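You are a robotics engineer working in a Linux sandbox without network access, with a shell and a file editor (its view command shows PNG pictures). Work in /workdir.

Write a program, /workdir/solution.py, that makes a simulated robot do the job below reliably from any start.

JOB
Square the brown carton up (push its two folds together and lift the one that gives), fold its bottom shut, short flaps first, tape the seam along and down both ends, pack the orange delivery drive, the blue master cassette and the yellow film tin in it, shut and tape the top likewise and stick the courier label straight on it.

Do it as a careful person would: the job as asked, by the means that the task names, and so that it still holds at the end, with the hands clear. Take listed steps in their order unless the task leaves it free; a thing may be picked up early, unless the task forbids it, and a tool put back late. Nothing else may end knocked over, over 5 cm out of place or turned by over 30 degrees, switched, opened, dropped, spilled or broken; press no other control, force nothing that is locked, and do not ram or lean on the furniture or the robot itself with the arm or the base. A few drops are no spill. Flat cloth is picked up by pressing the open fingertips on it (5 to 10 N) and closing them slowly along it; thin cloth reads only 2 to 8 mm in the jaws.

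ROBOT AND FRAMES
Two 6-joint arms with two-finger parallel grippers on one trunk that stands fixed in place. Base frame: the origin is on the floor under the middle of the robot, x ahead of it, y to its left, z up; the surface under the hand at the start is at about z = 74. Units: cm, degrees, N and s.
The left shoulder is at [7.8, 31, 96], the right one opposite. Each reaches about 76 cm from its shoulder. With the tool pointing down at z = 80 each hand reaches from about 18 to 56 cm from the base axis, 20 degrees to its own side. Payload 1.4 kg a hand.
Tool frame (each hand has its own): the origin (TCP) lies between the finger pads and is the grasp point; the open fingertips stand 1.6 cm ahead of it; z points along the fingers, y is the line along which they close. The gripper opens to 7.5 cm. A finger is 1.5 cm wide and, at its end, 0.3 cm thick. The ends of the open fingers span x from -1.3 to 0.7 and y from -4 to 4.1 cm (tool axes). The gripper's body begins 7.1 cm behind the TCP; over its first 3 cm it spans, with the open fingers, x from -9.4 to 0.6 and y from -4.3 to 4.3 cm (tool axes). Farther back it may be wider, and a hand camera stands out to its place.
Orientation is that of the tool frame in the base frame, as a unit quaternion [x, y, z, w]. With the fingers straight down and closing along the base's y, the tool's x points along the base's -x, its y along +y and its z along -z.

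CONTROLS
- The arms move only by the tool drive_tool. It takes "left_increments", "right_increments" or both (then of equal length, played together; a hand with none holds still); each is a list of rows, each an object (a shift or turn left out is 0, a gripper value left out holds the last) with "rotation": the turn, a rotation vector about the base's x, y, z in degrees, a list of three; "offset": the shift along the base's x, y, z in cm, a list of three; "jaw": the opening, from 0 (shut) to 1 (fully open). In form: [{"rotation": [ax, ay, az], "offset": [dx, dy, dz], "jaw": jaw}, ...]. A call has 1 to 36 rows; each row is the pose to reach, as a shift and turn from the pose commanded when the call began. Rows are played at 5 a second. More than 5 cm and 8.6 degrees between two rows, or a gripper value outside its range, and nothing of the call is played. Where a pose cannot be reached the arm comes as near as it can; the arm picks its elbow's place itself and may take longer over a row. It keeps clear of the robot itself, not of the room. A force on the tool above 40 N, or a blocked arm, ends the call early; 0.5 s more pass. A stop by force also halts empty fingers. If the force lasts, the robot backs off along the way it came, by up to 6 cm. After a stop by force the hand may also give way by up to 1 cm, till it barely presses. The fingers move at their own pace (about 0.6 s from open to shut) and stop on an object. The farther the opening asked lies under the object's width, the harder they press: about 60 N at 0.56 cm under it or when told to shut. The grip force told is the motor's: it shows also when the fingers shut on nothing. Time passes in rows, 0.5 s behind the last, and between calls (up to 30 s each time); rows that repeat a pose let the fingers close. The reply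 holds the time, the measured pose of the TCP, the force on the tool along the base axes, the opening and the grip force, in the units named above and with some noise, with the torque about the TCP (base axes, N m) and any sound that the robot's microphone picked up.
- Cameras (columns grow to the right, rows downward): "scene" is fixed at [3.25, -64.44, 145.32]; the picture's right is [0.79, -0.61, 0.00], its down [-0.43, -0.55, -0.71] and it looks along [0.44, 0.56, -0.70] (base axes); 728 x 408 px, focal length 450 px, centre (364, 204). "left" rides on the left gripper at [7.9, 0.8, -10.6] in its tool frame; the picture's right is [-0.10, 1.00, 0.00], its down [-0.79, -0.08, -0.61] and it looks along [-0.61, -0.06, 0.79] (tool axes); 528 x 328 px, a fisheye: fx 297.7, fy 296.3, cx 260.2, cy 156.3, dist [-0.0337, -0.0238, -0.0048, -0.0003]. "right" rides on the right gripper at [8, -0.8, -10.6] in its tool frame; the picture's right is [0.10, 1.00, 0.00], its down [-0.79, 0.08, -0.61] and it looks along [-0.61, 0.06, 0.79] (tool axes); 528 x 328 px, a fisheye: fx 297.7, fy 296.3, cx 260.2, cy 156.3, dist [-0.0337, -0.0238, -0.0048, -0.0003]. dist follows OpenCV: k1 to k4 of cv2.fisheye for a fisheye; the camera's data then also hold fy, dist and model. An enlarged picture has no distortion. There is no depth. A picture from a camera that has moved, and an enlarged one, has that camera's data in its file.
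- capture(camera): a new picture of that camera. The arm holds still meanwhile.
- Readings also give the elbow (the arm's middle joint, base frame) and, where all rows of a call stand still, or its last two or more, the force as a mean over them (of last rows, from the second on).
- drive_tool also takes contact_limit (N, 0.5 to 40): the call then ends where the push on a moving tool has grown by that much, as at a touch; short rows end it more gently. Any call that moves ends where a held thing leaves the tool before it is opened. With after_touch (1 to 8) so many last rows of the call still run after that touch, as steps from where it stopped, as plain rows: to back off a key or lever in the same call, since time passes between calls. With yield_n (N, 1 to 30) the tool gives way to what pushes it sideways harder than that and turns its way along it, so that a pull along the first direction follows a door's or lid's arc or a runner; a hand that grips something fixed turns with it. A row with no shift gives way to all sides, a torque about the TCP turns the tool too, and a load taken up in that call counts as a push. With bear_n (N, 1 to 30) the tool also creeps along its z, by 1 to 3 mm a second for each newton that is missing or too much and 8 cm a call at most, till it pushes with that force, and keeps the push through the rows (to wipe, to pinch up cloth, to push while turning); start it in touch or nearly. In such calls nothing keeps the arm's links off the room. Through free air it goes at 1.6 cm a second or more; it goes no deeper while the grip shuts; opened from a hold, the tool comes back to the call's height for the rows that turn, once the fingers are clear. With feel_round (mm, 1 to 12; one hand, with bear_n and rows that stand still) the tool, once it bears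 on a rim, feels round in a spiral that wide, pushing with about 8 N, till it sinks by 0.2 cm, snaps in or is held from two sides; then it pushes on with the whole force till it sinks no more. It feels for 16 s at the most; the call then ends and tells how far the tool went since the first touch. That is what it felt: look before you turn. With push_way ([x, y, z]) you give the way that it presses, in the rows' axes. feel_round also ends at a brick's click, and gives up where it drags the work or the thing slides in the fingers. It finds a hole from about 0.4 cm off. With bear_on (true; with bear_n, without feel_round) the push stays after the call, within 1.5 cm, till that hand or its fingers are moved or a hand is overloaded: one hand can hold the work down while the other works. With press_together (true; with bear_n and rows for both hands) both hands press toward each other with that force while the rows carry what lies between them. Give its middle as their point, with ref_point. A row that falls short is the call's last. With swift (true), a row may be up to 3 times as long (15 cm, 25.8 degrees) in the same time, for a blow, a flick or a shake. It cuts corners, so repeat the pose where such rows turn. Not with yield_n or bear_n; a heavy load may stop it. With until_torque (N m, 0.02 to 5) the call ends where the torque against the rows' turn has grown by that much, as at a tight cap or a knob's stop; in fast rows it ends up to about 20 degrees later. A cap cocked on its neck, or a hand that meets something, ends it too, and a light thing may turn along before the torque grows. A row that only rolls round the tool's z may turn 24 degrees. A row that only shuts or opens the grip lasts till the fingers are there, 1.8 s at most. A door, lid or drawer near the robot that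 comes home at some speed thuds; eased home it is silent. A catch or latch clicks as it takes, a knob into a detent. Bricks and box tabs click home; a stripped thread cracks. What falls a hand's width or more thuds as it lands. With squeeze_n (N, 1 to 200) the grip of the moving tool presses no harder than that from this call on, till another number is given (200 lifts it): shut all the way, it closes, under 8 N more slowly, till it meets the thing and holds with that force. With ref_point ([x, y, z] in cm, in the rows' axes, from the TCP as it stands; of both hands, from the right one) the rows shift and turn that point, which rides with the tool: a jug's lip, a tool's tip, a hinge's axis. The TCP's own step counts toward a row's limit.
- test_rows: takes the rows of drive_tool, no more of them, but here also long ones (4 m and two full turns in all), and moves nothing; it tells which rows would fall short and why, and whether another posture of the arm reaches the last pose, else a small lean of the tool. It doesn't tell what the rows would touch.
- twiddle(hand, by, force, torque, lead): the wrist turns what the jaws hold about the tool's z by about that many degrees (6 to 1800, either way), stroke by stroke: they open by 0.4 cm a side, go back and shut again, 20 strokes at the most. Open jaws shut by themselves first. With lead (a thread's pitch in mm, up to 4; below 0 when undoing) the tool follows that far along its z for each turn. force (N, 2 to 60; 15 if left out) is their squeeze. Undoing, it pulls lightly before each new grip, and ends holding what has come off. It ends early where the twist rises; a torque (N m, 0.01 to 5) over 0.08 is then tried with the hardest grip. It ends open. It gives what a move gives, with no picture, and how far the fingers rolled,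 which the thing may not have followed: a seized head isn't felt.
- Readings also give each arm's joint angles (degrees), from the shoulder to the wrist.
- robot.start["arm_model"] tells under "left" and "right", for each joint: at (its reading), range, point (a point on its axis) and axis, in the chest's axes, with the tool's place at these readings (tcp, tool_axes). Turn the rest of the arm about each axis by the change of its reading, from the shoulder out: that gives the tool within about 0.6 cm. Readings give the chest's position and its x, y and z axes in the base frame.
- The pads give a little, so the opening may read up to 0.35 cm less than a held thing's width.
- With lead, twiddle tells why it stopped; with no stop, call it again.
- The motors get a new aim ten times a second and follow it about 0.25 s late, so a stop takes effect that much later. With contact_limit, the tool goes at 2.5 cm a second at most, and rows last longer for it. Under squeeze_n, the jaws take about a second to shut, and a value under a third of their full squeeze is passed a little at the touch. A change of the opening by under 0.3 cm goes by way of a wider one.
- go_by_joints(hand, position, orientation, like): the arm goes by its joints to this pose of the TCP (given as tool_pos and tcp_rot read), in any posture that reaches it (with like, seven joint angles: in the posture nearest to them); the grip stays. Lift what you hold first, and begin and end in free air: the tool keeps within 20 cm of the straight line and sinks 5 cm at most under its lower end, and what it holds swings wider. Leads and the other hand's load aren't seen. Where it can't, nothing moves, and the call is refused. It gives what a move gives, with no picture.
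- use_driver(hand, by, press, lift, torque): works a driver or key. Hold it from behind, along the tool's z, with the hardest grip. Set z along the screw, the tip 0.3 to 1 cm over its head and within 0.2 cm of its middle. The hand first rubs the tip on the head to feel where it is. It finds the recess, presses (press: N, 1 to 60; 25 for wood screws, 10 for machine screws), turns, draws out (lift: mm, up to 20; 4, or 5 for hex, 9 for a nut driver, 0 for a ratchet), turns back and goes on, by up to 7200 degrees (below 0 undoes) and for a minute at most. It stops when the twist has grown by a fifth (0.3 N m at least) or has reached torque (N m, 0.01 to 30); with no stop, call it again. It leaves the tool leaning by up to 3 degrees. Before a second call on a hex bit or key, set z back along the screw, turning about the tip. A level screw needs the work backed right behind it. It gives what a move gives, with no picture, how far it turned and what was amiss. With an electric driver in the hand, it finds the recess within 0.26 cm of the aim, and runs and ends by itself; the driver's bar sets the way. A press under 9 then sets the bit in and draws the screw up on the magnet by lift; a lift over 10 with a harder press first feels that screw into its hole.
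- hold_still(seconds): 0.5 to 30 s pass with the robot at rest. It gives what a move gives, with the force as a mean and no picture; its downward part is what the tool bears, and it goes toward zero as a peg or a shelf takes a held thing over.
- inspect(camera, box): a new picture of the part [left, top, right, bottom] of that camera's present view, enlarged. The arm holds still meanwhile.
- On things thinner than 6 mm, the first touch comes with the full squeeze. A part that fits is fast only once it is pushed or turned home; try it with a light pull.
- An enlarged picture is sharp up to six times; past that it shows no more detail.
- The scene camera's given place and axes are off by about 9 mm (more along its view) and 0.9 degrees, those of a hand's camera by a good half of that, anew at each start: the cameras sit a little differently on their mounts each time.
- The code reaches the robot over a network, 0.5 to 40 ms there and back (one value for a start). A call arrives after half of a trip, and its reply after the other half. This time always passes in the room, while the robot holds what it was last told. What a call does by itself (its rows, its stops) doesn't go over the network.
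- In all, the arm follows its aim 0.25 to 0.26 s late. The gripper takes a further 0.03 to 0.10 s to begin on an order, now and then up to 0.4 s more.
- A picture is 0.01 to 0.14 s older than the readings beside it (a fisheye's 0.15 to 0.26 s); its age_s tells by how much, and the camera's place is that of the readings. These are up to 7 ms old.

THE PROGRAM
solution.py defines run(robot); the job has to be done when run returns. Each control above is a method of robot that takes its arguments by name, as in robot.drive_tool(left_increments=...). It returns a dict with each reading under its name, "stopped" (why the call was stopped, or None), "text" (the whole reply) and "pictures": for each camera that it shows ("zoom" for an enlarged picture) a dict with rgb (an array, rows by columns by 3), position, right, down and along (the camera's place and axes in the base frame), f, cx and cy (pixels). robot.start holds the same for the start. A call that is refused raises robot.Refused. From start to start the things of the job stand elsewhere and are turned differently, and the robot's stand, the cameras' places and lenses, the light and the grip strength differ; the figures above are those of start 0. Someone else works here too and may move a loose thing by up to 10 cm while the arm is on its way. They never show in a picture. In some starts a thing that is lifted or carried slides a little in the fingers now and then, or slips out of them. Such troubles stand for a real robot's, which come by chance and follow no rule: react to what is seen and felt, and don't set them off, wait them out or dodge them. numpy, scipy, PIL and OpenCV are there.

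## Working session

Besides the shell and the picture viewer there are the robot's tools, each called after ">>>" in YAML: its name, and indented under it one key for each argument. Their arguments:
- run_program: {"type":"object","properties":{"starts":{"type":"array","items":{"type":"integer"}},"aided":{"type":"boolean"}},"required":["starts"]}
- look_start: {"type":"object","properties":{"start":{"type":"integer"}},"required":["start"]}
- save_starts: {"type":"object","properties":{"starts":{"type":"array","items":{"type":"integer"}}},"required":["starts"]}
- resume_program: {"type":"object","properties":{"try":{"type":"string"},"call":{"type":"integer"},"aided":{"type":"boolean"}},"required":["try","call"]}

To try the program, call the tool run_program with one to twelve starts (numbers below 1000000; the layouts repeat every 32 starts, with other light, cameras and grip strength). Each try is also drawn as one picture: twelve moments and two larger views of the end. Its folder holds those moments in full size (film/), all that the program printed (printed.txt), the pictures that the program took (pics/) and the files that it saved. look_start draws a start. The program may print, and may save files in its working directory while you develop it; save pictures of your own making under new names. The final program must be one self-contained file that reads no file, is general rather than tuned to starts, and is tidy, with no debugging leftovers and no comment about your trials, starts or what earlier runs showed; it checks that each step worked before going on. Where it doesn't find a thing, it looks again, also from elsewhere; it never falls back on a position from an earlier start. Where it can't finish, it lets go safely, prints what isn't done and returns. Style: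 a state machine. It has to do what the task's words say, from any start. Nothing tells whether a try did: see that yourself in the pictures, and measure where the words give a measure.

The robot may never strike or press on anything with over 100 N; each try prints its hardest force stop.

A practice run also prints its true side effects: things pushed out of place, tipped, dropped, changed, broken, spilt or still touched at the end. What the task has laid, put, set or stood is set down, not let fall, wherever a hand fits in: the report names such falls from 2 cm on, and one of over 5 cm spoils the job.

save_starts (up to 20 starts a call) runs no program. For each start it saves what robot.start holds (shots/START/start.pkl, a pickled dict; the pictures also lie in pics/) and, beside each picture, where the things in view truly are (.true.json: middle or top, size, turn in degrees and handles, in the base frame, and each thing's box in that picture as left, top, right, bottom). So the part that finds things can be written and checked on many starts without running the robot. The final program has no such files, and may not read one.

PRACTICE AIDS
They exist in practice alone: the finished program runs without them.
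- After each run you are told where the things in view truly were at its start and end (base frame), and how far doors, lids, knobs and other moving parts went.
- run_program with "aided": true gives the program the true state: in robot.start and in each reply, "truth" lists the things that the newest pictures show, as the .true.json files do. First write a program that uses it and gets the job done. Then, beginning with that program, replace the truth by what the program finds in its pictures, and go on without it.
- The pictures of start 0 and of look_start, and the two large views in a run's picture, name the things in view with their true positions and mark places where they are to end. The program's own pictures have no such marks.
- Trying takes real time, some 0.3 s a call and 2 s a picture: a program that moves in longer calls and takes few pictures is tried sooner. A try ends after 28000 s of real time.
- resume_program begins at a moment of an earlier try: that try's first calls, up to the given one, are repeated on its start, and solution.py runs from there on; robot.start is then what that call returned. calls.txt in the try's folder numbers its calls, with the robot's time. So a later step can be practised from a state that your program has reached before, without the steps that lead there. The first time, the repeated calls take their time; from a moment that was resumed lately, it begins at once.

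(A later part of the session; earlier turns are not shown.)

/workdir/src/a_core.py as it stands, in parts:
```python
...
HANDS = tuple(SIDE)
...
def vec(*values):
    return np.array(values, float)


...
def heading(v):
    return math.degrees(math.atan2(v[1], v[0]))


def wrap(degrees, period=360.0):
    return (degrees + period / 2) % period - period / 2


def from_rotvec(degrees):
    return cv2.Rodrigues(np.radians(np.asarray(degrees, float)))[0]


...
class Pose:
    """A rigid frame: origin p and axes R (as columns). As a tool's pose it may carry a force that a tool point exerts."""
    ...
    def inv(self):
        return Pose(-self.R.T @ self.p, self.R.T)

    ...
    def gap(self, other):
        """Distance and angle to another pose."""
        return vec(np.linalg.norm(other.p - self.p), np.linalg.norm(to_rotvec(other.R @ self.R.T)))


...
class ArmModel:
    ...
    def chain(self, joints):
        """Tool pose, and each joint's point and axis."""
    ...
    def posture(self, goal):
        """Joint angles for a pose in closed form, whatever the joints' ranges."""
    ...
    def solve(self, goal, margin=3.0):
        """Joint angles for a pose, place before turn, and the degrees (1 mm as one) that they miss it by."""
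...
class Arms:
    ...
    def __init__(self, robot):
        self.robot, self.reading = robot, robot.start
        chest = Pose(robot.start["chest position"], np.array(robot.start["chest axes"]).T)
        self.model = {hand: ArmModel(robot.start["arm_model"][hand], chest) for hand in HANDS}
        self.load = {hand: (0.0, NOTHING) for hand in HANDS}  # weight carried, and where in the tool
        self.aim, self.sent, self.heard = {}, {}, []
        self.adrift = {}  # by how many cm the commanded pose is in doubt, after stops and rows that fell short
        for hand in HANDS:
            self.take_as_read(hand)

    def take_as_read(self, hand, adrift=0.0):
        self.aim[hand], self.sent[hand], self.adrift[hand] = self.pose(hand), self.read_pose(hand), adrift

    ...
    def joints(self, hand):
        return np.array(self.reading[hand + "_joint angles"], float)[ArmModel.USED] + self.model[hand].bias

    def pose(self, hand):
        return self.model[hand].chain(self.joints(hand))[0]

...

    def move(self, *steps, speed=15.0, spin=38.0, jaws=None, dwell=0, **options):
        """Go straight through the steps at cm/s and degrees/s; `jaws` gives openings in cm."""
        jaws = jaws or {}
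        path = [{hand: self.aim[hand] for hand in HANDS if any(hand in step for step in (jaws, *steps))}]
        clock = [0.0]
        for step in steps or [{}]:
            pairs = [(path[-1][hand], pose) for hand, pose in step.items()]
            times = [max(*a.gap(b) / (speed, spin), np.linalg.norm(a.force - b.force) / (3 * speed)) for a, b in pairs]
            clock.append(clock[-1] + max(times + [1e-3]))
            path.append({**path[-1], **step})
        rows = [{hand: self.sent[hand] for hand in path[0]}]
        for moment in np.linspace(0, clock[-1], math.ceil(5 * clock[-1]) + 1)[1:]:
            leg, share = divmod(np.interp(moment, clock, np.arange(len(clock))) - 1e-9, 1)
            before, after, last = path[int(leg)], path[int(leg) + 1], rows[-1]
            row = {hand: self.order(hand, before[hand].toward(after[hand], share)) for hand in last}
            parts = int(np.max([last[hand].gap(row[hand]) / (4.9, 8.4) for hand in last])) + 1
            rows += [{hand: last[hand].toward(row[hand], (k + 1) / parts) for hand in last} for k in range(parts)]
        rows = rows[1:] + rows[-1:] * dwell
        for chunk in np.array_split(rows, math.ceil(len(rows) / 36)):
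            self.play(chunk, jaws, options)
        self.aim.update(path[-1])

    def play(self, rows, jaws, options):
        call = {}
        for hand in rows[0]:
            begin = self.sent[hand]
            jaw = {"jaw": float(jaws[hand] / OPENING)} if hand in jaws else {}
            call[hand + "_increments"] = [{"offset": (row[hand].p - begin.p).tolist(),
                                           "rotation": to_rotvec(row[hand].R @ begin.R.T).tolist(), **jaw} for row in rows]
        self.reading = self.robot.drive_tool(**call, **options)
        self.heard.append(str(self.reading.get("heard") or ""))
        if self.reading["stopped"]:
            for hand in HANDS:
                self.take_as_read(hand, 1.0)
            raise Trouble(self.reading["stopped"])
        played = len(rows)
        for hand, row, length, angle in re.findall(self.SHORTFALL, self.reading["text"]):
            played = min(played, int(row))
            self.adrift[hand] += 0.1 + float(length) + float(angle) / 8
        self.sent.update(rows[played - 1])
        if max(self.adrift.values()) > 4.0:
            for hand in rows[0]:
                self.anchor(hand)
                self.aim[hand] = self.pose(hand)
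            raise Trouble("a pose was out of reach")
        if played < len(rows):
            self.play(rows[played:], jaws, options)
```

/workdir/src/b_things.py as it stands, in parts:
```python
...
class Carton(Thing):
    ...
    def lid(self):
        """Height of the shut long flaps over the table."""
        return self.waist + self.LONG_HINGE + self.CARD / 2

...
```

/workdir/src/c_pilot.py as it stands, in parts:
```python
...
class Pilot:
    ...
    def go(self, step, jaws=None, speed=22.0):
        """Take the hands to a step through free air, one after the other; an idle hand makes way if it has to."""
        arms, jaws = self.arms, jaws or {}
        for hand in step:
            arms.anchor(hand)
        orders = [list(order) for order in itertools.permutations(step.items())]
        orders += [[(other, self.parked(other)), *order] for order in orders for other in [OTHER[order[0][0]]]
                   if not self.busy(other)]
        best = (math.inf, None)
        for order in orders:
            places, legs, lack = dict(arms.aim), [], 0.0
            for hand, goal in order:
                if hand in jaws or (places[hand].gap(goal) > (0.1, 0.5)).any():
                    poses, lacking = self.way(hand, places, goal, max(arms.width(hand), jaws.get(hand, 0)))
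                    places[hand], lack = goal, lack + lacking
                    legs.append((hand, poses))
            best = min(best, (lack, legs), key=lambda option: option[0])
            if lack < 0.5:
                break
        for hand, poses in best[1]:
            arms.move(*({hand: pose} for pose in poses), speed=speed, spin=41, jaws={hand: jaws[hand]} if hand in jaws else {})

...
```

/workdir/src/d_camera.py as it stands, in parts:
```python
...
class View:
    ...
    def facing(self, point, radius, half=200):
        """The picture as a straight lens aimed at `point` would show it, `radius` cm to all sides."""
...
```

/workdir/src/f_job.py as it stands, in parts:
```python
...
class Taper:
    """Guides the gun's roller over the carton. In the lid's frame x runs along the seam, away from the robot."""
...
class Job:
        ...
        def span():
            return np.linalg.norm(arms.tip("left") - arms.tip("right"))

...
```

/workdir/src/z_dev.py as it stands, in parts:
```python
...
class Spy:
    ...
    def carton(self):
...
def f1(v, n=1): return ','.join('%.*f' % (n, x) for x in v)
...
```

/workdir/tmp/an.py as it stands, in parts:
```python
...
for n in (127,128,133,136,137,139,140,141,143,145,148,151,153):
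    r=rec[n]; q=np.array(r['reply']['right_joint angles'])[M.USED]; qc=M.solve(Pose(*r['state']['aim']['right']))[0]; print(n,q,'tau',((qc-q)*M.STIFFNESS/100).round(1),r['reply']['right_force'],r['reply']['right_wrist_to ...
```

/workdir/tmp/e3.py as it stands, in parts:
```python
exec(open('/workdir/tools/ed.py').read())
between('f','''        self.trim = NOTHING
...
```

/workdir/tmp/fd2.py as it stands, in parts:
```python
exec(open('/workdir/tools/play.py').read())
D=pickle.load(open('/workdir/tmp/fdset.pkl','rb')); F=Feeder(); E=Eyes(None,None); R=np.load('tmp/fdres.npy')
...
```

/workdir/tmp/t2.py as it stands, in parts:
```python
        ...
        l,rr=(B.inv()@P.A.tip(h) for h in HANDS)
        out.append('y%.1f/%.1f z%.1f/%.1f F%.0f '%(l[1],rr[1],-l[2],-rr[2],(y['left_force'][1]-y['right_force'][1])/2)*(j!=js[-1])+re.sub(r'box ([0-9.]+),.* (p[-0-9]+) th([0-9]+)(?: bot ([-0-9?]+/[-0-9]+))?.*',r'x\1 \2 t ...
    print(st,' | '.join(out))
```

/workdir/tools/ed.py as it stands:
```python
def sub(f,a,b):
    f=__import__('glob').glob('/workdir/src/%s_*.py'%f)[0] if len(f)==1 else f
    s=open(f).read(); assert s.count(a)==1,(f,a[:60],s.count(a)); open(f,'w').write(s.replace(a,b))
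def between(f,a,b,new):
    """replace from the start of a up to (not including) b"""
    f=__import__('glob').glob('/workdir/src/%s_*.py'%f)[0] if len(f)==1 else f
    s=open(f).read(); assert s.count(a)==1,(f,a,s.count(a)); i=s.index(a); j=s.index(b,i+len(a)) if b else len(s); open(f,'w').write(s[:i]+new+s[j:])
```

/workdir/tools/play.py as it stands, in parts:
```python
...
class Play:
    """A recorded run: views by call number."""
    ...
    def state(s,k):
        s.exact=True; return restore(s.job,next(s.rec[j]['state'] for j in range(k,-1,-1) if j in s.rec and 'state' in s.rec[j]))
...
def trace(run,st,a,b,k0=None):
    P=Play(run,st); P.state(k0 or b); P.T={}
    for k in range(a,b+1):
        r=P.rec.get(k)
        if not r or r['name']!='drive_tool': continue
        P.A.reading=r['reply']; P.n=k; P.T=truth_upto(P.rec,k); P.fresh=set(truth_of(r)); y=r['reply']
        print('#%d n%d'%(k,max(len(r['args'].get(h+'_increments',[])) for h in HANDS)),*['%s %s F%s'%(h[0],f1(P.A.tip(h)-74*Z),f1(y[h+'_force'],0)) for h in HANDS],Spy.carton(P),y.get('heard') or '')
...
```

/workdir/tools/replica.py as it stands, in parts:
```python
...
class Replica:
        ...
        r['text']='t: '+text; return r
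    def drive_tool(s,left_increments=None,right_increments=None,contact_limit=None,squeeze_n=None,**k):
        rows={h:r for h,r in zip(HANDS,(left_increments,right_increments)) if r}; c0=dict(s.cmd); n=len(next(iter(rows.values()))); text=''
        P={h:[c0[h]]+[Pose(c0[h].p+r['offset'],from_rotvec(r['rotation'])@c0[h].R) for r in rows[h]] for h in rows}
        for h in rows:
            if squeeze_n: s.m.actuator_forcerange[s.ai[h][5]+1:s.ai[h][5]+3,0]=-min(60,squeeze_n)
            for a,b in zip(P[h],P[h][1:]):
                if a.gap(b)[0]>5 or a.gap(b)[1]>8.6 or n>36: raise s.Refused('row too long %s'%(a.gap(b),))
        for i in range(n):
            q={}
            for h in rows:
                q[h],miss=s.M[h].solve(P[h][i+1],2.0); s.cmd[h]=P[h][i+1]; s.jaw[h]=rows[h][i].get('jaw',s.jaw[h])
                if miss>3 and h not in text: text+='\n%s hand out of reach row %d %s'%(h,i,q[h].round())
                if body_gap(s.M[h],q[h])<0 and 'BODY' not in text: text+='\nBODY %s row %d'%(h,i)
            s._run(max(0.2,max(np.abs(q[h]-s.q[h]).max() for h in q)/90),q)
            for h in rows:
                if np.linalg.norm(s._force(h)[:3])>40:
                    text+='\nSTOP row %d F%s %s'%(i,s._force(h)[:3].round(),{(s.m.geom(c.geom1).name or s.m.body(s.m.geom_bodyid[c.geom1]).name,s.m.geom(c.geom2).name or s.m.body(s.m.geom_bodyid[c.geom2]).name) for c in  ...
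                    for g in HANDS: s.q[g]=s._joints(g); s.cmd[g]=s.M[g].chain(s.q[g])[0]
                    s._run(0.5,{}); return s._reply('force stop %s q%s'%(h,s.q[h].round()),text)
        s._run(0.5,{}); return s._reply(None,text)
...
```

```bash
cd /workdir && python3 - <<'EOF'
exec(open('/workdir/tools/play.py').read())
P=Play(84,134)
for a,b in ((441,446),(533,540)):
  P.state(a); A=P.A; lid=P.job.facing(0,P.job.carton.lid); print('lid',f1(lid.p),heading(lid.R[:,0]))
  for k in range(a+1,b):
    r=P.rec[k]
    if r['name']!='drive_tool': print(k,r['name']); continue
    rows=r['args'].get('right_increments'); s0=A.sent['right']; y=r['reply']
    for i,row in enumerate(rows):
        p=Pose(s0.p+row['offset'],from_rotvec(row['rotation'])@s0.R); m=A.model['right']; j=m.solve(m.seat@p,-10)[0]+m.bias
        if i%3==2 or i==len(rows)-1: print('   ',i+1,f1(lid.inv()@(m.chain(j)[0]@Taper.ROLLER)),f1(j-m.bias,0))
    A.sent['right']=p; A.reading=y
    print(k,len(rows),'t',y['t'],'roller',f1(lid.inv()@(A.pose('right')@Taper.ROLLER)),f1(A.joints('right')-m.bias,0),y['right_force'],y['right_wrist_torque'],y['text'][y['text'].find('chest axes')+65:][:300].replace('\n','|'))
print(A.model['right'].__dict__.keys())
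EOF
sed -n '/^class ArmModel/,/^class Arms/p' src/a_core.py
```

```text
lid 44.3,-4.2,84.1 -25.869005160740244
442 hold_still
443 capture
    3 26.9,-10.9,10.1 -31,33,88,39,57,89
    6 19.0,-5.5,11.8 -24,31,84,40,58,74
    9 11.5,-2.7,11.7 -17,28,80,41,59,58
    12 5.8,-2.2,10.6 -10,25,76,41,60,42
    15 2.9,-2.9,9.2 -3,23,72,41,61,26
    18 2.7,-3.4,8.7 1,21,69,41,62,15
    19 2.9,-3.4,8.6 2,20,69,41,62,12
444 19 t 634.8 roller 2.2,-4.8,6.0 2,22,70,42,64,11 [0.0, 0.7, -5.3] [-0.09, -0.13, -0.02] 1.0]]
    3 3.8,-3.4,8.9 6,19,67,40,62,3
    6 5.2,-3.0,9.8 10,18,65,40,63,-6
    9 6.9,-2.1,11.4 13,16,62,40,63,-14
    12 8.7,-0.6,13.9 17,15,60,39,64,-23
    15 10.4,1.3,17.2 21,14,58,39,64,-32
    18 11.4,3.1,10.9 23,5,87,16,65,-38
445 18 t 639.5 roller 5.8,-2.7,2.4 23,8,91,24,65,-36 [0.5, -0.7, -0.2] [0.0, 0.23, -0.03] tops so far: 1|stopped in row 18 (right hand): the arm was blocked; the commanded pose is now the measured one
lid 45.4,-5.0,84.1 -25.985056530955234
534 hold_still
535 capture
    3 26.7,-10.5,10.3 -31,37,81,43,57,88
    6 18.7,-5.2,12.0 -24,34,78,43,57,73
    9 11.1,-2.6,12.0 -18,32,74,44,58,57
    12 5.5,-2.1,10.8 -11,29,71,44,59,41
    15 2.6,-2.9,9.4 -4,26,67,43,60,25
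    18 2.7,-3.4,8.8 1,23,64,43,61,10
    21 3.6,-3.4,9.0 5,22,63,42,61,2
    24 5.1,-3.0,9.9 8,20,61,42,62,-7
    27 6.9,-2.1,11.5 12,19,59,41,62,-16
    30 8.7,-0.6,13.9 15,17,57,41,63,-24
    33 10.4,1.2,17.2 19,16,55,40,63,-33
    36 11.5,3.0,10.9 21,7,86,16,63,-39
536 36 t 791.0 roller 8.3,-0.1,5.3 21,10,86,23,63,-38 [4.3, 2.0, -1.2] [0.06, 0.24, 0.01] 1.0]]|stops so far: 2
    3 10.1,2.8,7.9 17,13,79,21,55,-35
    4 9.5,2.7,7.0 16,16,77,23,53,-34
537 4 t 792.3 roller 6.9,0.0,3.5 16,17,78,27,54,-33 [2.2, -0.4, -2.4] [0.06, 0.16, 0.05] 1.0]]|stops so far: 2
538 hold_still
539 capture
dict_keys(['at', 'low', 'high', 'points', 'axes', 'tool', 'bias', 'seat'])
class ArmModel:
    """Kinematics of one arm in the base frame."""

    USED = [0, 1, 3, 4, 5, 6]
    STIFFNESS = np.radians([8000.0, 8000.0, 8000.0, 1000.0, 1000.0, 1000.0])  # N cm per degree
    SHOULDER, UPPER, FORE, CUFF, WRIST = (2.0, 0.0, 4.09), 26.4, (24.5, 6.0), 7.4, (-4.39, 0.0, -16.62)

    def __init__(self, model, chest):
        self.at = np.array(model["at"], float)[self.USED]
        self.low, self.high = np.array(model["range"], float)[self.USED].T
        self.high[3] -= 6.0  # the wrist meets the forearm before its stop
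        self.points = chest @ np.array(model["point"], float)[self.USED]
        self.axes = np.array([chest.R @ unit(model["axis"][k]) for k in self.USED])
        axes = Rotation.from_matrix(np.array(model["tool_axes"]).T).as_matrix()
        self.tool = chest @ Pose(model["tcp"], axes)
        self.bias = np.zeros(6)  # true joint angles less their readings
        self.seat = Pose()  # takes the arm from where it is said to stand to where it does

    def chain(self, joints):
        """Tool pose, and each joint's point and axis."""
        R, p = self.seat.R, self.seat.p
        points, axes = np.empty((6, 3)), np.empty((6, 3))
        for k, angle in enumerate(np.radians(joints - self.at)):
            points[k], axes[k] = R @ self.points[k] + p, R @ self.axes[k]
            R = R @ cv2.Rodrigues(self.axes[k] * angle)[0]
            p = points[k] - R @ self.points[k]
        return Pose(p, R) @ self.tool, points, axes

    def posture(self, goal):
        """Joint angles for a pose in closed form, whatever the joints' ranges."""
        goal = self.seat.inv() @ goal
        wrist, base = goal @ self.WRIST, self.points[0]
        swing = heading(wrist - base)
        plane = turn(Z, swing)
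        x, _, z = (plane.T @ goal.R).T
        pitch = heading((z[0], -z[2]))
        level = turn(Y, pitch) @ -Z
        roll = heading((level @ x, np.cross(level, x) @ z))
        out, _, up = plane.T @ (wrist - base) - self.SHOULDER - self.CUFF * turn(Y, pitch) @ X
        upper, fore = self.UPPER, math.hypot(*self.FORE)
        bend = math.acos(np.clip((out ** 2 + up ** 2 - upper ** 2 - fore ** 2) / (2 * upper * fore), -1, 0.995))
        lift = heading((up, out)) - heading((upper + fore * math.cos(bend), fore * math.sin(bend)))
        elbow = math.degrees(bend) + heading(self.FORE)
        side, lean = np.sign(self.axes[0, 2]), math.degrees(math.asin(np.clip(z[1], -1, 1)))
        return vec(side * swing, lift, elbow, pitch - lift - elbow + 90, 90 - side * lean, side * roll)

    def solve(self, goal, margin=3.0):
        """Joint angles for a pose, place before turn, and the degrees (1 mm as one) that they miss it by."""
        low, high = self.low + self.bias + margin, self.high + self.bias - margin
        joints = np.clip(self.posture(goal), low, high)
        for _ in range(30):
            pose, points, axes = self.chain(joints)
            spin = cv2.Rodrigues(goal.R @ pose.R.T)[0].ravel()
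            error = np.concatenate([goal.p - pose.p, 3.0 * spin])
            J = np.vstack([np.cross(axes, pose.p - points).T, 3.0 * axes.T])
            push = J.T @ error
            for _ in range(2):
                step = np.degrees(np.linalg.solve(J.T @ J + (0.05 + error @ error) * np.eye(6), push))
                held = ((joints <= low) & (step < 0)) | ((joints >= high) & (step > 0))
                if not held.any():
                    break
                J[:, held], push[held] = 0.0, 0.0
            if np.abs(step).max() < 0.02:
                break
            joints = np.clip(joints + step * min(1.0, 25.0 / np.abs(step).max()), low, high)
        return joints, 10 * np.linalg.norm(error[:3]) + math.degrees(np.linalg.norm(spin))

    def room(self, joints):
        """Degrees left to the nearest joint limit."""
        return min((joints - self.bias - self.low).min(), (self.high + self.bias - joints).min())

    def give(self, joints, point):
        """How far each joint gives way, in degrees for each newton on a tool point."""
        pose, points, axes = self.chain(joints)
        return np.cross(axes, pose @ point - points) / self.STIFFNESS[:, None]


class Arms:
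```

```bash
cd /workdir && cat > tools/jump.py <<'EOF'
# largest joint steps between rows, per run
exec(open('/workdir/tools/play.py').read())
import sys
def jumps(run,st,a=1,b=9999,show=False):
    P=Play(run,st); A=P.A; out=[]
    for k in sorted(P.rec):
        r=P.rec[k]
        if k>=b: break
        if k and r['name']=='drive_tool' and k>=a-40 and 'reply' in r:
            for h in HANDS:
                rows=r['args'].get(h+'_increments')
                if not rows: continue
                s0=A.sent[h]; m=A.model[h]; ps=[s0]+[Pose(s0.p+w['offset'],from_rotvec(w['rotation'])@s0.R) for w in rows]
                J=np.array([m.posture(m.seat@p) for p in ps]); A.sent[h]=ps[-1]; d=abs(wrap(np.diff(J,axis=0),360))
                if show and k>=a: print(k,h,[f1(j,0) for j in J[-6:]])
                two=(d[1:]+d[:-1]).max() if len(d)>1 else 0
                out.append((round(d.max()),round(two),k,h[0],int(d.max(0).argmax()),'STOP' if r['reply']['stopped'] else ''))
        if 'left_tool_pos' in r['reply']:
            A.reading=r['reply']
            if r['reply'].get('stopped') or r['name']=='go_by_joints':
                for h in HANDS if r['name']!='go_by_joints' else [r['args']['hand']]: A.take_as_read(h)
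        if 'state' in r: P.state(k)
    return sorted(out,reverse=True)
if __name__=='__main__':
    jumps(84,134,445,446,True)
    for st in (134,129,144): print(st,jumps(84,st)[:12])
EOF
python3 tools/jump.py
```

```text
445 right ['18,14,60,39,64,-26', '19,14,59,39,64,-29', '21,14,58,39,64,-32', '23,12,58,38,64,-38', '23,8,74,26,65,-38', '23,5,87,16,65,-38']
134 [(20, 37, 272, 'l', 3, ''), (19, 25, 189, 'r', 2, ''), (17, 32, 272, 'r', 3, ''), (17, 30, 536, 'r', 2, ''), (17, 30, 491, 'r', 2, 'STOP'), (17, 30, 445, 'r', 2, 'STOP'), (15, 30, 605, 'l', 2, ''), (14, 28, 608, 'l', 2, ''), (14, 28, 271, 'r', 3, ''), (14, 26, 652, 'r', 3, ''), (13, 23, 214, 'l', 2, ''), (12, 23, 602, 'r', 5, '')]
129 [(16, 30, 287, 'r', 3, ''), (16, 30, 262, 'r', 2, ''), (15, 29, 286, 'r', 3, ''), (15, 28, 141, 'r', 3, ''), (14, 27, 287, 'l', 3, ''), (13, 26, 534, 'l', 2, ''), (13, 24, 229, 'l', 2, ''), (13, 15, 201, 'r', 2, ''), (12, 23, 514, 'r', 2, ''), (11, 23, 578, 'r', 3, ''), (11, 22, 325, 'l', 3, ''), (11, 22, 34, 'r', 0, '')]
144 [(21, 38, 342, 'l', 3, ''), (16, 32, 189, 'r', 5, ''), (16, 31, 342, 'r', 3, ''), (15, 31, 341, 'r', 3, ''), (15, 29, 591, 'l', 2, ''), (14, 28, 188, 'l', 5, ''), (14, 26, 76, 'l', 3, ''), (14, 25, 286, 'l', 2, ''), (14, 24, 634, 'r', 2, ''), (13, 26, 594, 'l', 2, ''), (13, 26, 399, 'l', 3, ''), (13, 25, 88, 'l', 3, '')]
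```

```bash
cd /workdir && cat > /tmp/e.py <<'EOF'
exec(open('/workdir/tools/ed.py').read())
sub('a','''speed=15.0, spin=38.0, jaws=None, dwell=0, **options):
        """Go straight through the steps at cm/s and degrees/s; `jaws` gives openings in cm."""''','''speed=15.0, spin=38.0, stride=90.0, jaws=None, dwell=0, **options):
        """Go straight through the steps at cm/s and degrees/s, and at most `stride` degrees of a joint to a row.

        `jaws` gives openings in cm.
        """''')
sub('a','''            parts = int(np.max([last[hand].gap(row[hand]) / (4.9, 8.4) for hand in last])) + 1
''','''            parts = int(np.max([self.span(hand, last[hand], row[hand]) / (4.9, 8.4, stride) for hand in last])) + 1
''')
sub('a','''    def move(self, *steps''','''    def span(self, hand, first, second):
        """The shift, the turn and the greatest change of a joint between two orders."""
        model = self.model[hand]
        return vec(*first.gap(second), np.abs(model.posture(model.seat @ first) - model.posture(model.seat @ second)).max())

    def move(self, *steps''')
sub('c','speed=speed, spin=41, jaws','speed=speed, spin=41, stride=10.5, jaws')
EOF
python3 /tmp/e.py; grep -n "def trace_moves" -A12 src/z_dev.py | head -20; sed -n 1,75p runs/084_start138/log.txt | grep -v contrast | cut -c1-220; sed -n '/def lay_out/,/def clasping/p' src/f_job.py
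```

```text
157:def trace_moves(job, states):
158-    A = job.arms; inner = A.move
159-    def move(*a, **k):
160-        import sys; f = sys._getframe(1).f_code.co_name
161-        for part in ([[x] for x in a] if f + '+' in states and a else [a]):
162-            try: inner(*part, **k)
163-            finally:
164-                if f in states or f + '+' in states: status(job, f[:5])
165-    A.move = move
166-
167-def drive(job, state, until=None):
168-    """Plain loop over the states, without retries."""
169-    while state:
#52 t56 == survey  box 44.7,-22.2,74.6 y20 r0 p90 th2
#65 t71 == turn_gun  box 44.7,-22.2,74.6 y20 r0 p90 th2
#65 t71 == plan  box 44.7,-22.2,74.6 y20 r0 p90 th2
  front 28 flat 42,-11 tape 44,-5 -28 pack 38,3 60
#102 t111 == clear  box 44.7,-22.2,74.6 y20 r0 p90 th2
#129 t142 == lay_out  box 42.5,-18.6,74.6 y1 r0 p90 th2
!! #153 square_up: the carton did not open
#153 t179    R[-8.6,20.9,-10.6] F0,1,-0 w7.5|  box 42.5,-21.9,74.6 y3 r0 p90 th2
#183 t211 == lay_out  box 42.6,-18.9,74.6 y-0 r0 p90 th2
!! #207 square_up: the carton did not open
#207 t248    R[-8.8,20.9,-10.3] F-0,0,-0 w7.5|  box 42.4,-22.3,74.6 y2 r0 p90 th2
#237 t280 == lay_out  box 42.6,-18.9,74.6 y1 r0 p90 th2
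#256 t314 == square_up L[15.6,13.5,-11.7] F0,1,-0 w7.5| R[-5.3,16.8,-14.7] F-1,1,-0 w7.5|  box 42.1,-17.3,79.7 y-1 r0 p90 th56
  #270 see carton  0.53 err 0.7,1.0,-2.3,10.6
#270 t342 == stand_up L[14.9,9.0,8.3] F0,0,-0 w7.5| R[-4.2,9.9,7.5] F-0,-0,-1 w7.5|  box 41.1,-10.9,85.4 y7 r-0 p180 th81 bot 28/28/-1/-1 top 0/0/7/0
#270 t342 == true_up L[14.9,9.0,8.3] F0,0,-0 w7.5| R[-4.2,9.9,7.5] F-0,-0,-1 w7.5|  box 41.1,-10.9,85.4 y7 r-0 p180 th81 bot 28/28/-1/-1 top 0/0/7/0
  #285 see carton  0.49 err 0.9,1.8,-2.2,9.3
#285 t370 == short_flaps L[14.6,10.3,8.6] F1,0,1 w7.5| R[-5.1,10.2,7.9] F-0,-0,-2 w7.5|  box 41.0,-9.7,85.4 y5 r0 p-180 th87 bot 96/94/-1/-1 top 0/0/6/0
#307 t409 == long_flaps L[-5.6,0.9,-0.3] F1,-0,-22 w3.6| R[-0.2,-9.8,5.7] F0,-0,1 w0.0|  box 42.9,-4.9,85.4 y-116 r-0 p-180 th89 bot 90/90/90/90 top 0/0/5/1
#310 t412 == turn_gun L[-5.6,0.9,-0.3] F1,-0,-22 w3.6|  box 42.9,-4.9,85.4 y-116 r-0 p-180 th89 bot 90/90/90/90 top 0/0/5/1
#317 t423 == take_gun L[-5.6,0.9,-0.3] F1,-0,-22 w3.6|  true 35.7,-29.9,-4.9 a91|  box 42.9,-4.9,85.4 y-116 r-0 p-180 th89 bot 90/90/90/90 top 0/0/5/1
  #323 sight shift -0.0 roller 8.8,0.5,3.2
#323 t433    L[-5.6,0.9,-0.4] F1,-0,-22 w3.6| R[8.9,0.7,3.3] F-0.1,0.1,-0.7 w2.2|  true 8.8,1.0,2.8 a9|  box 42.9,-4.9,85.4 y-116 r-0 p-180 th89 bot 90/90/90/90 top 0/0/5/1
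  #337 on the far end ...x...x....x
  #343 on the flaps ..x.x
  #353 along the seam x.x.xxxx
  #372 heard: snap
  #373 on the near end ....x...x..x.....
#374 t492 == tape L[0.5,5.2,3.6] F-1,1,1 w0.0| R[-16.7,0.2,-3.8] F0.1,-0.1,-0.3 w2.2|  true -16.1,0.3,-4.6 a33|  box 42.9,-4.9,85.4 y-116 r0 p180 th89 bot 90/90/90/90 top 0/0/5/0
  #375 LACK 10 put_back right
#381 t509 == lay_gun_down  box 42.9,-4.9,85.4 y-116 r0 p180 th89 bot 90?/90/90/90 top 0/0/5/0
#397 t530 == check_tape L[0.1,3.3,7.6] F0,0,-1 w0.0| R[21.2,-10.7,7.6] F0,1,-1 w7.5|  box 42.9,-4.9,85.4 y-116 r-0 p180 th89 bot 90/90/90/90 top 0/0/5/0
#412 t561 == turn_over L[0.4,3.3,10.6] F0,-0,-0 w0.0| R[-12.9,-10.9,10.5] F0,-0,-0 w7.5|  box 43.8,-4.8,79.0 y82 r0 p0 th89 bot 90/90/90/90 top 0/0/6/1
#443 t608 == pack L[4.0,-0.9,9.5] F-0,0,1 w6.7|  box 38.4,2.0,79.0 y-211 r-0 p0 th89 bot 90?/90?/90/90? top 0/0/4/1
#453 t618 == look_inside L[2.8,14.1,13.4] F-0,0,0 w7.5| R[-15.7,4.2,10.7] F0,-0,-1 w7.5|  box 38.4,2.0,79.0 y-211 r-0 p0 th89 bot 90?/89?/90/90? top 0/0/4/1
#470 t641 == pack L[-4.7,-1.2,9.6] F0,0,1 w6.7|  box 38.3,2.0,79.0 y-211 r-0 p-0 th89 bot 90?/89/90/90? top 0/0/3/1
#480 t651 == look_inside L[2.7,14.1,13.3] F0,0,1 w7.5| R[-15.7,4.1,10.5] F-0,-0,1 w7.5|  box 38.4,2.0,79.0 y-211 r0 p0 th89 bot 89?/89?/90?/90? top 0/0/3/1
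#497 t680 == pack L[3.1,-1.0,9.6] F-0,0,1 w6.3|  box 38.3,2.0,79.0 y-211 r-0 p0 th89 bot 89?/89?/90?/90? top 0/0/3/1
#507 t689 == look_inside L[2.8,14.2,13.4] F-0,0,0 w7.5| R[-16.0,4.0,10.6] F0,-0,0 w7.5|  box 38.3,2.0,79.0 y-211 r-0 p0 th89 bot 89?/89?/90?/90? top 0/0/3/1
   ['-3.6,1.1,-3.3 t0', '5.2,1.3,-3.2 t0', '-1.0,1.2,-1.4 t1']
#517 t702 == spread_flaps L[2.8,14.1,13.5] F0,-0,-0 w7.5| R[-15.8,4.3,10.6] F-0,-0,1 w7.5|  box 38.5,2.3,79.0 y-210 r0 p0 th89 bot 89?/89?/90/90? top 0/0/-1/-1
!! #526 short_flaps: a flap did not fold
#526 t728    L[5.7,1.4,4.4] F0,0,-0 w0.0| R[-20.8,0.7,-1.4] F-2,0,2 w0.0|  box 42.3,9.2,79.0 y-211 r-0 p0 th89 bot 89?/89?/90/90? top 0/45/-1/-1
  #534 LACK 5 park right
#573 t786 == spread_flaps L[10.7,12.4,10.5] F0,-0,0 w7.5| R[-8.2,11.3,13.0] F-1,-0,1 w7.5|  box 42.2,-11.2,79.0 y-188 r0 p-0 th89 bot 89/89/90?/90 top 0/49/-1/-1
#588 t810 == short_flaps L[11.0,12.2,10.4] F0,-0,1 w7.5| R[-7.7,11.3,13.0] F-0,-0,1 w7.5|  box 42.1,-11.3,79.0 y-188 r-0 p0 th89 bot 89?/89/90?/90? top 83/83/-1/-1
#610 t848 == long_flaps L[-5.5,1.0,-0.4] F0,-0,-22 w3.6| R[-0.2,-9.7,6.0] F-0,-1,1 w0.0|  box 43.7,-5.2,79.0 y65 r-0 p-0 th90 bot 89/89/90/90? top 90/90/90/90
#613 t851 == turn_gun L[-5.5,1.0,-0.4] F0,-0,-22 w3.6|  box 43.7,-5.2,79.0 y65 r-0 p-0 th90 bot 89/89/90/90? top 90/90/90/90
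#620 t862 == take_gun L[-5.5,1.0,-0.4] F0,-0,-22 w3.6|  true 34.5,-30.8,1.5 a91|  box 43.7,-5.2,79.0 y65 r0 p0 th90 bot 89/89/90/90 top 90/90/90/90
  #626 sight shift -0.4 roller 8.6,1.2,3.3
#626 t872    L[-5.5,1.0,-0.3] F1,-0,-22 w3.6| R[8.7,0.9,3.4] F-0.1,0.0,-0.7 w2.2|  true 8.8,1.9,2.8 a9|  box 43.7,-5.2,79.0 y65 r0 p0 th90 bot 89?/89?/90?/90 top 90/90/90/90
  #639 on the far end ..x.x.x....x
  #645 on the flaps ..x.x
  #655 along the seam .xxxxxxx
  #674 heard: snap
  #675 on the near end ....x...x..x....
#676 t930 == tape L[0.6,4.9,3.7] F-1,1,1 w0.0| R[-16.7,-0.2,-3.8] F0.5,0.4,-0.6 w2.2|  true -16.1,0.5,-4.7 a33|  box 43.7,-5.2,79.0 y65 r0 p0 th90 bot 89?/89?/90?/90 top 90/90/90/90
  #677 LACK 10 put_back right
#683 t948 == lay_gun_down  box 43.7,-5.3,79.0 y65 r-0 p-0 th90 bot 89?/89?/90?/90? top 90/90?/90/90?
#699 t968 == check_tape L[0.2,3.2,6.6] F-1,0,2 w0.0|  box 43.7,-5.2,79.0 y65 r0 p0 th90 bot 89?/89?/90?/90 top 90/90/90/90
  #712 label 0.41 skew 4.9
#712 t986 == take_label L[-2.0,-4.3,8.1] F2,-2,-1 w0.0| R[-3.6,-11.2,16.8] F0,-0,1 w7.5|  box 43.7,-5.3,79.0 y65 r0 p0 th90 bot 89?/89?/90?/90? top 90/90/90/90
#720 t1006 == stick_label R[-2.9,0.2,4.6] F-0,-1,2 w0.0|  box 43.7,-5.2,79.0 y65 r0 p0 th90 bot 89?/89?/90?/90? top 90/90/90/90
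  #727 label 0.90 skew 0.7
  #727 label 0.80 skew -0.7
  #727 label 0.79 skew 0.7
#727 t1013 == check_label L[-12.1,4.1,9.4] F-0,0,-0 w7.5| R[-9.1,-14.5,13.9] F-0,-1,2 w7.5|  box 43.7,-5.2,79.0 y65 r0 p0 th90 bot 89?/89?/90?/90? top 90/90/90/90
#745 t1035 == tidy  box 43.7,-5.2,79.0 y65 r0 p0 th90 bot 89?/89?/90?/90 top 90/90/90/90
cpu 73
    def lay_out(self):
        """Slide the flat carton to where both its folds are free."""
        carton = self.carton
        others, outline = self.pilot.solids(carton), slab(np.linspace(-11.5, 11.5, 9), np.linspace(-23, 10, 12), [1])
        for _ in range(4):
            self.eyes.locate(carton)
            begin = carton.frame @ Pose(R=turn(Z, -90))
            if carton.values[3] > carton.AJAR:
                return self.widen if carton.lying else self.spread_flaps
            if (begin.gap(self.flat_place) < (1.8, 7)).all():
                return self.square_up

            def frames(aside):
                return [begin.shifted(aside).toward(self.flat_place, share) for share in np.linspace(0, 1, 6)]

            def room(aside):
                return min(2.0, *(others.distance(frame @ outline).min() for frame in frames(aside))) - 0.05 * np.abs(aside).sum()

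            way = [begin] + frames(max(slab((0, -3), (1, 4, 7), [0]), key=room))
            over, *steps = together(*(self.drawing(carton, hand, [frame @ vec(0, 11 * side - 6.5, 0.8) for frame in way])
                                      for hand, side in SIDE.items()))
            self.pilot.go(over, dict.fromkeys(HANDS, 0))
            self.arms.move(*steps, speed=8)
            carton.values[:3] = *self.flat_place.p[:2], heading(self.flat_place.R[:, 1])
        raise Trouble("the flat carton did not slide to its place")

    # ---- squaring the carton up

    @staticmethod
    def popping(anchor, span=33.0):
        """Steps that slide the fingertips against the flat carton's folds, lift the right one and push ever harder.

        The walls give only to a push right on the creases, whose heights the slanted fingers take from the table.
        """
        def step(angle, length, push, up=0.0, slid=0.0, tilt=50):
            along = turn(X, -angle) @ -Y
            return {"left": finger("left", (0, -slid, 0.2 + up), 10, tilt, 0.9 * push * along[1] * Y - (2.5 + 0.15 * push) * (up == 0) * Z),
                    "right": finger("right", length * along + (0.4 + up) * Z, 10, 30, -push * along - 3 * (angle + up == 0) * Z)}

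        def arc(corners, pushes):
            folds = [20 * X + 13 * spoke(corner) for corner in corners]
            return [step(heading(fold), np.linalg.norm(fold) + span - 33, push) for fold, push in zip(folds, pushes)]

        phases = ([step(0, 36.8, 0, up, tilt=-5) for up in (4, 0)], [step(0, 36.8, push, slid=3.2, tilt=-5) for push in (1, 5)],
                  [step(angle, span, 8) for angle in (0, 2, 7, 12)], [step(12, span, push) for push in range(11, 25, 3)],
                  arc((45, 60, 75, 88, 106), (5, 5, 5.5, 6, 6)), arc((75, 55, 42), (2, 1, 0)) + [step(14, 34, 0, 3)])
        return [within(anchor, *phase) for phase in phases]

    @staticmethod
    def widening(anchor, corner):
        """Steps that come down beside the partly opened carton and push its raised fold on past square; and steps that let go."""
        def step(angle, push=0.0, gap=0.0, up=0.0):
            c, s, _ = spoke(angle)
            force = min(push / s, 9) * Y
            return {"left": finger("left", (0, gap, 0.1 + up), 10, max(angle - 55, -5), -0.9 * force - 4 * (up == 0) * Z),
                    "right": finger("right", (0, -21 - 13 * c - gap, max(13 * s - 2.6, 0.8) + up), 10, 7 - angle / 6, force)}

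        return (within(anchor, step(corner, 0, 3, 6), step(corner, 0, 2.5), step(corner),
                       *(step(angle, 4.5) for angle in np.linspace(corner, 106, 5))),
                within(anchor, step(70, 1), step(52), step(45, 0, 2.5, 6)))

    def pop(self, anchor):
        """Push the folds together and lift the right one, till the creases give."""
        arms = self.arms

        def span():
            return np.linalg.norm(arms.tip("left") - arms.tip("right"))

        def from_here():
            if not 30.0 < span() < 34.5:
                raise Trouble("the flat carton is not between the fingertips")
            return self.popping(Pose((*arms.tip("left")[:2], TABLE), anchor.R), span())[2:]

        (over, down), close, *_ = self.popping(anchor)
        self.pilot.go(over, {"left": 0, "right": next(self.gaps)})
        arms.move(down, speed=6)
        arms.move(*close, speed=3)
        arms.move(from_here()[0][0])
        lift, harder, arc, back = from_here()
        arms.move(*lift[:2], speed=0.6)
        arms.move(*lift[2:], speed=3)
        for step in harder:
            before = span()
            arms.move(step, speed=4, dwell=2)
            if span() < min(before - 0.7, 31.5):
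                arms.move(*arc, speed=6, dwell=2)
                arms.move(*back, speed=6)
                return
        arms.move(*lift[::-1], over, speed=6)
        raise Trouble("the folds did not give")

    def square_up(self):
        self.pop(self.carton.frame @ Pose(11.6 * X, turn(Z, -90)))
        self.check_opened(Carton.AJAR)
        return self.stand_up if self.carton.values[3] > 44 else self.widen

    def widen(self):
        """Take the raised fold on past square, so that the carton springs back no more than it has to."""
        (over, *arc), back = self.widening(self.carton.frame @ Pose(11 * X, turn(Z, -90)), self.carton.values[3])
        self.pilot.go(over, dict.fromkeys(HANDS, 0))
        self.arms.move(*arc, speed=5, dwell=2)
        self.arms.move(*back, speed=6)
        self.check_opened(38)
        return self.stand_up

    def check_opened(self, least):
        self.carton.values[3] = Carton.SLANTED
        self.eyes.locate(self.carton)
        if self.carton.values[3] < least:
            raise Trouble("the carton did not open")

    @staticmethod
    def clasping(frame, corner=48.0, stagger=4.4):
```

```bash
cd /workdir && python3 - <<'EOF'
exec(open('/workdir/tools/play.py').read())
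for a,b in ((130,141),(184,195),(238,249)): trace(84,138,a,b,a-1); print()
trace(84,138,518,526,517)
EOF
sed -n '/def facing/,/def carry/p' src/f_job.py; grep -h "lag" runs/084_start138/shares.txt | tr '\n' ';'
```

```text
#130 n7 l 42.5,-0.9,4.0 F-5,4,-0 r 24.5,-23.0,19.1 F1,0,0 box 42.5,-18.6,74.6 y1 r0 p90 th2 
#131 n7 l 42.6,-0.8,4.0 F-2,2,-1 r 41.8,-37.1,4.7 F-4,2,1 box 42.5,-18.6,74.6 y1 r0 p90 th2 
#132 n4 l 42.3,-0.7,-0.5 F-5,5,2 r 41.9,-37.5,0.9 F-1,1,5 box 42.5,-18.6,74.6 y1 r0 p90 th2 
#133 n8 l 42.3,-3.6,-0.5 F-2,6,3 r 41.8,-36.9,0.8 F-3,-1,4 box 42.6,-20.2,74.6 y1 r0 p90 th2 
#134 n8 l 42.2,-3.4,-0.2 F-3,8,6 r 41.7,-36.5,0.8 F0,-8,3 box 42.6,-19.9,74.6 y1 r0 p90 th2 
#135 n14 l 42.1,-3.4,-0.1 F0,7,5 r 41.5,-36.4,1.8 F4,-10,-1 box 42.5,-19.9,75.0 y1 r-1 p90 th2 
#136 n10 l 41.4,-4.6,0.1 F0,1,1 r 40.0,-32.3,8.0 F0,-0,-1 box 42.5,-21.2,74.6 y3 r0 p90 th2 
#137 n4 l 41.2,-5.5,0.4 F-2,2,2 r 39.7,-31.0,8.6 F-1,-0,0 box 42.5,-21.9,74.6 y3 r0 p90 th2 
#138 n17 l 41.5,-4.6,-0.2 F-1,-1,1 r 40.3,-18.2,13.1 F2,-1,-0 box 42.5,-21.9,74.6 y3 r0 p90 th2 
#139 n16 l 42.0,-3.4,2.4 F1,-0,-1 r 41.6,-36.0,12.3 F-4,3,-1 box 42.5,-21.9,74.6 y3 r0 p90 th2 
#140 n8 l 30.9,-1.3,18.8 F0,-0,-1 r 41.6,-35.9,12.3 F-1,2,0 box 42.5,-21.9,74.6 y3 r0 p90 th2 
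#141 n6 l 30.9,-1.3,18.8 F-1,0,-0 r 25.8,-22.1,22.9 F2,2,2 box 42.5,-21.9,74.6 y3 r0 p90 th2 

#184 n7 l 43.0,-1.2,3.7 F-5,4,0 r 24.6,-23.1,19.0 F1,-1,0 box 42.6,-18.9,74.6 y0 r0 p90 th2 
#185 n7 l 43.1,-1.2,3.8 F-4,2,0 r 41.5,-37.5,5.0 F0,0,-0 box 42.6,-18.9,74.6 y-0 r0 p90 th2 
#186 n4 l 42.8,-1.0,-0.5 F-5,3,4 r 41.4,-37.7,0.8 F-4,2,4 box 42.6,-18.9,74.6 y-0 r0 p90 th2 
#187 n8 l 42.7,-3.8,-0.5 F-2,8,3 r 41.3,-37.0,0.9 F0,-3,-0 box 42.7,-20.4,74.6 y-0 r0 p90 th2 
#188 n8 l 42.5,-3.7,-0.2 F-1,7,4 r 41.2,-36.7,0.8 F-1,-5,3 box 42.6,-20.2,74.7 y-0 r1 p90 th2 
#189 n13 l 42.5,-3.7,-0.2 F0,6,4 r 41.3,-36.5,1.8 F0,-8,-0 box 42.7,-20.2,75.1 y-0 r-1 p90 th2 
#190 n10 l 41.7,-4.7,-0.1 F-0,1,1 r 39.7,-32.5,7.9 F1,-1,-2 box 42.4,-21.3,74.6 y1 r0 p90 th2 
#191 n4 l 41.4,-5.8,0.2 F2,-1,-2 r 39.5,-31.2,8.7 F1,-1,-0 box 42.4,-22.3,74.6 y2 r0 p90 th2 
#192 n17 l 41.7,-4.8,-0.1 F-1,1,1 r 40.3,-18.4,13.1 F-0,-2,0 box 42.4,-22.3,74.6 y2 r0 p90 th2 
#193 n16 l 42.3,-3.6,2.4 F-0,-1,-1 r 41.2,-36.2,12.2 F1,0,0 box 42.4,-22.3,74.6 y2 r0 p90 th2 
#194 n8 l 31.0,-1.8,18.7 F-1,1,-1 r 41.2,-36.2,12.2 F-1,2,-0 box 42.4,-22.3,74.6 y2 r0 p90 th2 
#195 n6 l 31.0,-1.8,18.7 F0,0,-0 r 25.8,-22.1,23.0 F2,1,1 box 42.4,-22.3,74.6 y2 r0 p90 th2 

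#238 n7 l 42.5,-1.2,3.8 F-2,2,-0 r 24.5,-23.0,19.0 F1,0,0 box 42.6,-18.9,74.6 y1 r0 p90 th2 
#239 n7 l 42.6,-1.2,3.9 F-2,1,-0 r 41.8,-37.7,5.0 F-3,3,1 box 42.6,-18.9,74.6 y1 r0 p90 th2 
#240 n4 l 42.4,-1.0,-0.5 F-1,3,3 r 41.9,-37.8,1.1 F0,0,4 box 42.6,-18.9,74.6 y1 r0 p90 th2 
#241 n8 l 42.3,-3.6,-0.5 F-3,8,4 r 41.6,-37.0,0.9 F0,-4,4 box 42.8,-20.2,74.6 y1 r0 p90 th2 
#242 n8 l 42.2,-3.4,-0.2 F-1,7,4 r 41.6,-36.7,0.9 F0,-9,4 box 42.8,-19.9,74.6 y1 r0 p90 th2 
#243 n13 l 42.2,-3.4,-0.1 F1,6,5 r 41.4,-36.5,1.8 F1,-8,-1 box 42.8,-19.9,74.9 y1 r-1 p90 th2 
#244 n10 l 42.2,-3.4,-0.1 F1,6,4 r 40.9,-35.8,7.5 F3,-9,0 box 42.5,-19.6,77.8 y0 r-11 p91 th2 
#245 n4 l 42.2,-3.5,-0.1 F0,10,5 r 41.1,-35.6,7.8 F1,-11,2 box 42.5,-19.5,78.0 y0 r-11 p90 th4 
#246 n4 l 42.2,-3.6,-0.1 F0,12,5 r 40.7,-33.9,8.2 F1,-11,4 box 42.4,-18.7,78.3 y-0 r0 p90 th37 
#247 n4 l 42.1,-3.6,-0.1 F-1,15,4 r 40.7,-32.7,9.3 F2,-14,9 box 42.4,-18.1,79.0 y-0 r0 p90 th45 
#248 n17 l 42.3,-3.4,-0.1 F0,4,4 r 40.3,-18.8,13.0 F3,-2,1 box 42.1,-11.1,80.7 y-3 r0 p90 th113 
#249 n16 l 42.1,-3.2,2.3 F-2,1,-1 r 41.3,-35.8,12.2 F-4,3,-1 box 42.1,-17.3,79.7 y-1 r0 p90 th56 

#518 n7 l 28.1,11.6,23.0 F1,0,-1 r 32.6,-35.9,21.3 F-2,2,-1 box 38.5,2.3,79.0 y-210 r0 p0 th89 bot 89?/89?/90/90? top 0/0/-1/-1 
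#519 n7 l 44.8,15.0,13.4 F-6,-1,-0 r 32.6,-35.9,21.3 F-1,1,-1 box 38.5,2.3,79.0 y-210 r0 p0 th89 bot 89?/89?/90/90? top 0/0/-1/-1 
#520 n8 l 44.9,14.9,13.4 F-1,-0,0 r 29.8,-8.4,8.9 F2,-1,-1 box 38.5,2.3,79.0 y-210 r0 p0 th89 bot 89?/89?/90/90? top 0/0/-1/-1 
#521 n7 l 41.4,9.2,11.8 F7,5,2 r 31.2,-5.7,8.9 F-2,-3,-0 box 38.6,2.5,79.0 y-210 r0 p0 th89 bot 89?/89?/90/90? top 0/51/-1/-1 
#522 n15 l 40.5,7.9,9.0 F1,0,0 r 32.9,-1.7,12.8 F-3,-2,0 box 40.5,6.2,79.0 y-211 r-0 p0 th89 bot 89?/89?/90/90? top 2/49/-1/-1 
#523 n9 l 41.6,11.0,3.9 F-6,-2,4 r 33.3,-0.8,8.3 F-1,-0,7 box 42.2,9.0,79.0 y-211 r-0 p-0 th89 bot 89?/89?/90/90? top -7/73/-1/-1 
#524 n6 l 40.4,9.0,5.5 F-0,-1,-0 r 32.8,-1.4,8.0 F-2,-3,20 box 42.2,9.0,79.0 y-211 r-0 p-0 th89 bot 89?/89?/90/90? top -9/49/-1/-1 
#525 n19 l 40.0,7.1,9.4 F-1,-1,0 r 31.6,-4.8,14.1 F1,1,1 box 42.2,9.0,79.0 y-211 r-0 p-0 th89 bot 89?/89?/90/90? top 0/49/-1/-1 
#526 n18 l 44.4,14.5,13.7 F-6,-1,0 r 29.7,-8.2,8.8 F1,1,0 box 42.3,9.2,79.0 y-211 r-0 p0 th89 bot 89?/89?/90/90? top 0/45/-1/-1 
    def facing(self, yaw, height=0.0):
        """The standing carton's frame, by whichever end heads nearer to `yaw`."""
        x, y, own = self.carton.values[:3]
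        return level(x, y, yaw + wrap(own - yaw, 180), height)

    def fold(self, steps, stops, speed, slack=3.5):
        """Fold a flap with each hand. At the stops the fingertips must have kept up, or they go back the way they came."""
        arms = self.arms
        self.pilot.go(steps[0], dict.fromkeys(HANDS, 0))
        for first, last in zip((0, *stops), stops):
            arms.move(*steps[first + 1:last + 1], speed=speed)
            if arms.lag() > slack:
                arms.move(*({hand: pose.shifted(NOTHING) for hand, pose in step.items()} for step in steps[last::-1]), speed=speed)
                raise Trouble("a flap did not fold")

    def spread_flaps(self):
        """Ease the long flaps apart, since the short ones catch on a long flap that leans in."""
        carton = self.carton
        if carton.long:
            return self.long_flaps
        self.swing(level(*self.flat_place.p[:2], 80), (15.0, 35.0))
        frame = self.facing(80, carton.lid + 4.9)

        def plan(pitch, tilt):
            return [{hand: finger(hand, frame @ (side * y * Y + z * Z), pitch, tilt, side * push * frame.R[:, 1]) for hand, side in SIDE.items()}
                    for y, z, push in ((4, 4, 0), (4, 0, 0), (5.8, 0, 0), (7.3, 0, 3), (5.8, 0, 0), (4.5, 0, 0), (4.5, 4, 0))]

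        over, *steps = self.pilot.steps(plan, self.pilot.solids(carton), pitch=(15, 25, 35), tilt=(30, 22, 38))
        self.pilot.go(over, dict.fromkeys(HANDS, 0))
        self.arms.move(*steps, speed=6)
        self.eyes.locate(carton)
        return self.short_flaps if carton.floored else self.true_up

    def short_flaps(self):
        """Bend the short flaps far in, so that they spring back level; one hand folds while the other steadies the carton."""
        carton = self.carton
        frame = self.facing(90, carton.waist + carton.SHORT_HINGE) @ Pose(R=turn(Z, -90))
        stagger = np.interp(carton.values[3], (60, 85, 95, 120), (-2.4, 0, 0, 2.4))  # staggered fingertips push the carton square

        def plan(hand, pitch, tilt):
            def on(angle, push=0.0, gap=0.0, lower=0.0):
                c, s, _ = spoke(angle)
                normal = vec(0, c, s)
                aside = SIDE[hand] * stagger * np.interp(angle, (45, 85), (1, 0)) * X
                reach = np.interp(angle, (0, 34, 51), (4.4, 4.7, 5.6)) - lower
                at = vec(-1.2, 10.17 - reach * s, reach * c) + (0.4 + gap) * normal - aside
                tilts = (tilt if carton.floored else tilt + 20, tilt, 18, 7)
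                return either(hand, at, pitch, np.interp(angle, (0, 28, 90, 155), tilts), push * (aside / 10 - normal))

            fold = [on(angle, min(0.25 * angle, 5.5)) for angle in np.linspace(0, 120, 8)]
            bend, wait, gap = [on(138, 5.5), on(156, 6), on(156, 6), on(138, 4), on(120, 2.5)], [on(120, 4)] * 5, 3 + abs(stagger) / 2
            if hand == "left":
                steps = [on(0, 0, gap), *fold[:6], *fold[5:6] * 8, *fold[6:], *bend, *wait]
            else:
                on_wall = [on(0, push, off, 5.4) for push, off in ((0, gap), (0, 0), (3, 0), (3, 0), (3, 0), (1.5, 0), (0, 0), (0, 2))]
                steps = [*on_wall, on(0, 0, 2), *fold, *wait, *bend]
            return within(frame, *steps, on(95), on(75), on(75, 0, 9))

        steps = self.pilot.pair(plan, self.pilot.solids(carton), tilt=(40, 30, 20), pitch=(16, 20))
        self.fold(steps, (4, 12, 18, 23), 6)
        self.arms.move(*steps[24:], speed=6)
        carton.short = 88
        self.eyes.locate(carton)
        return self.long_flaps

    def carry(self, *way):
274 lag 0.7;275 lag 1.5;276 lag 1.3;277 lag 3.2;302 lag 0.7;303 lag 0.7;521 lag 1.4;522 lag 1.2;523 lag 1.4;524 lag 3.6;577 lag 1.5;578 lag 1.5;579 lag 1.5;580 lag 1.8;605 lag 0.4;606 lag 0.6;
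```

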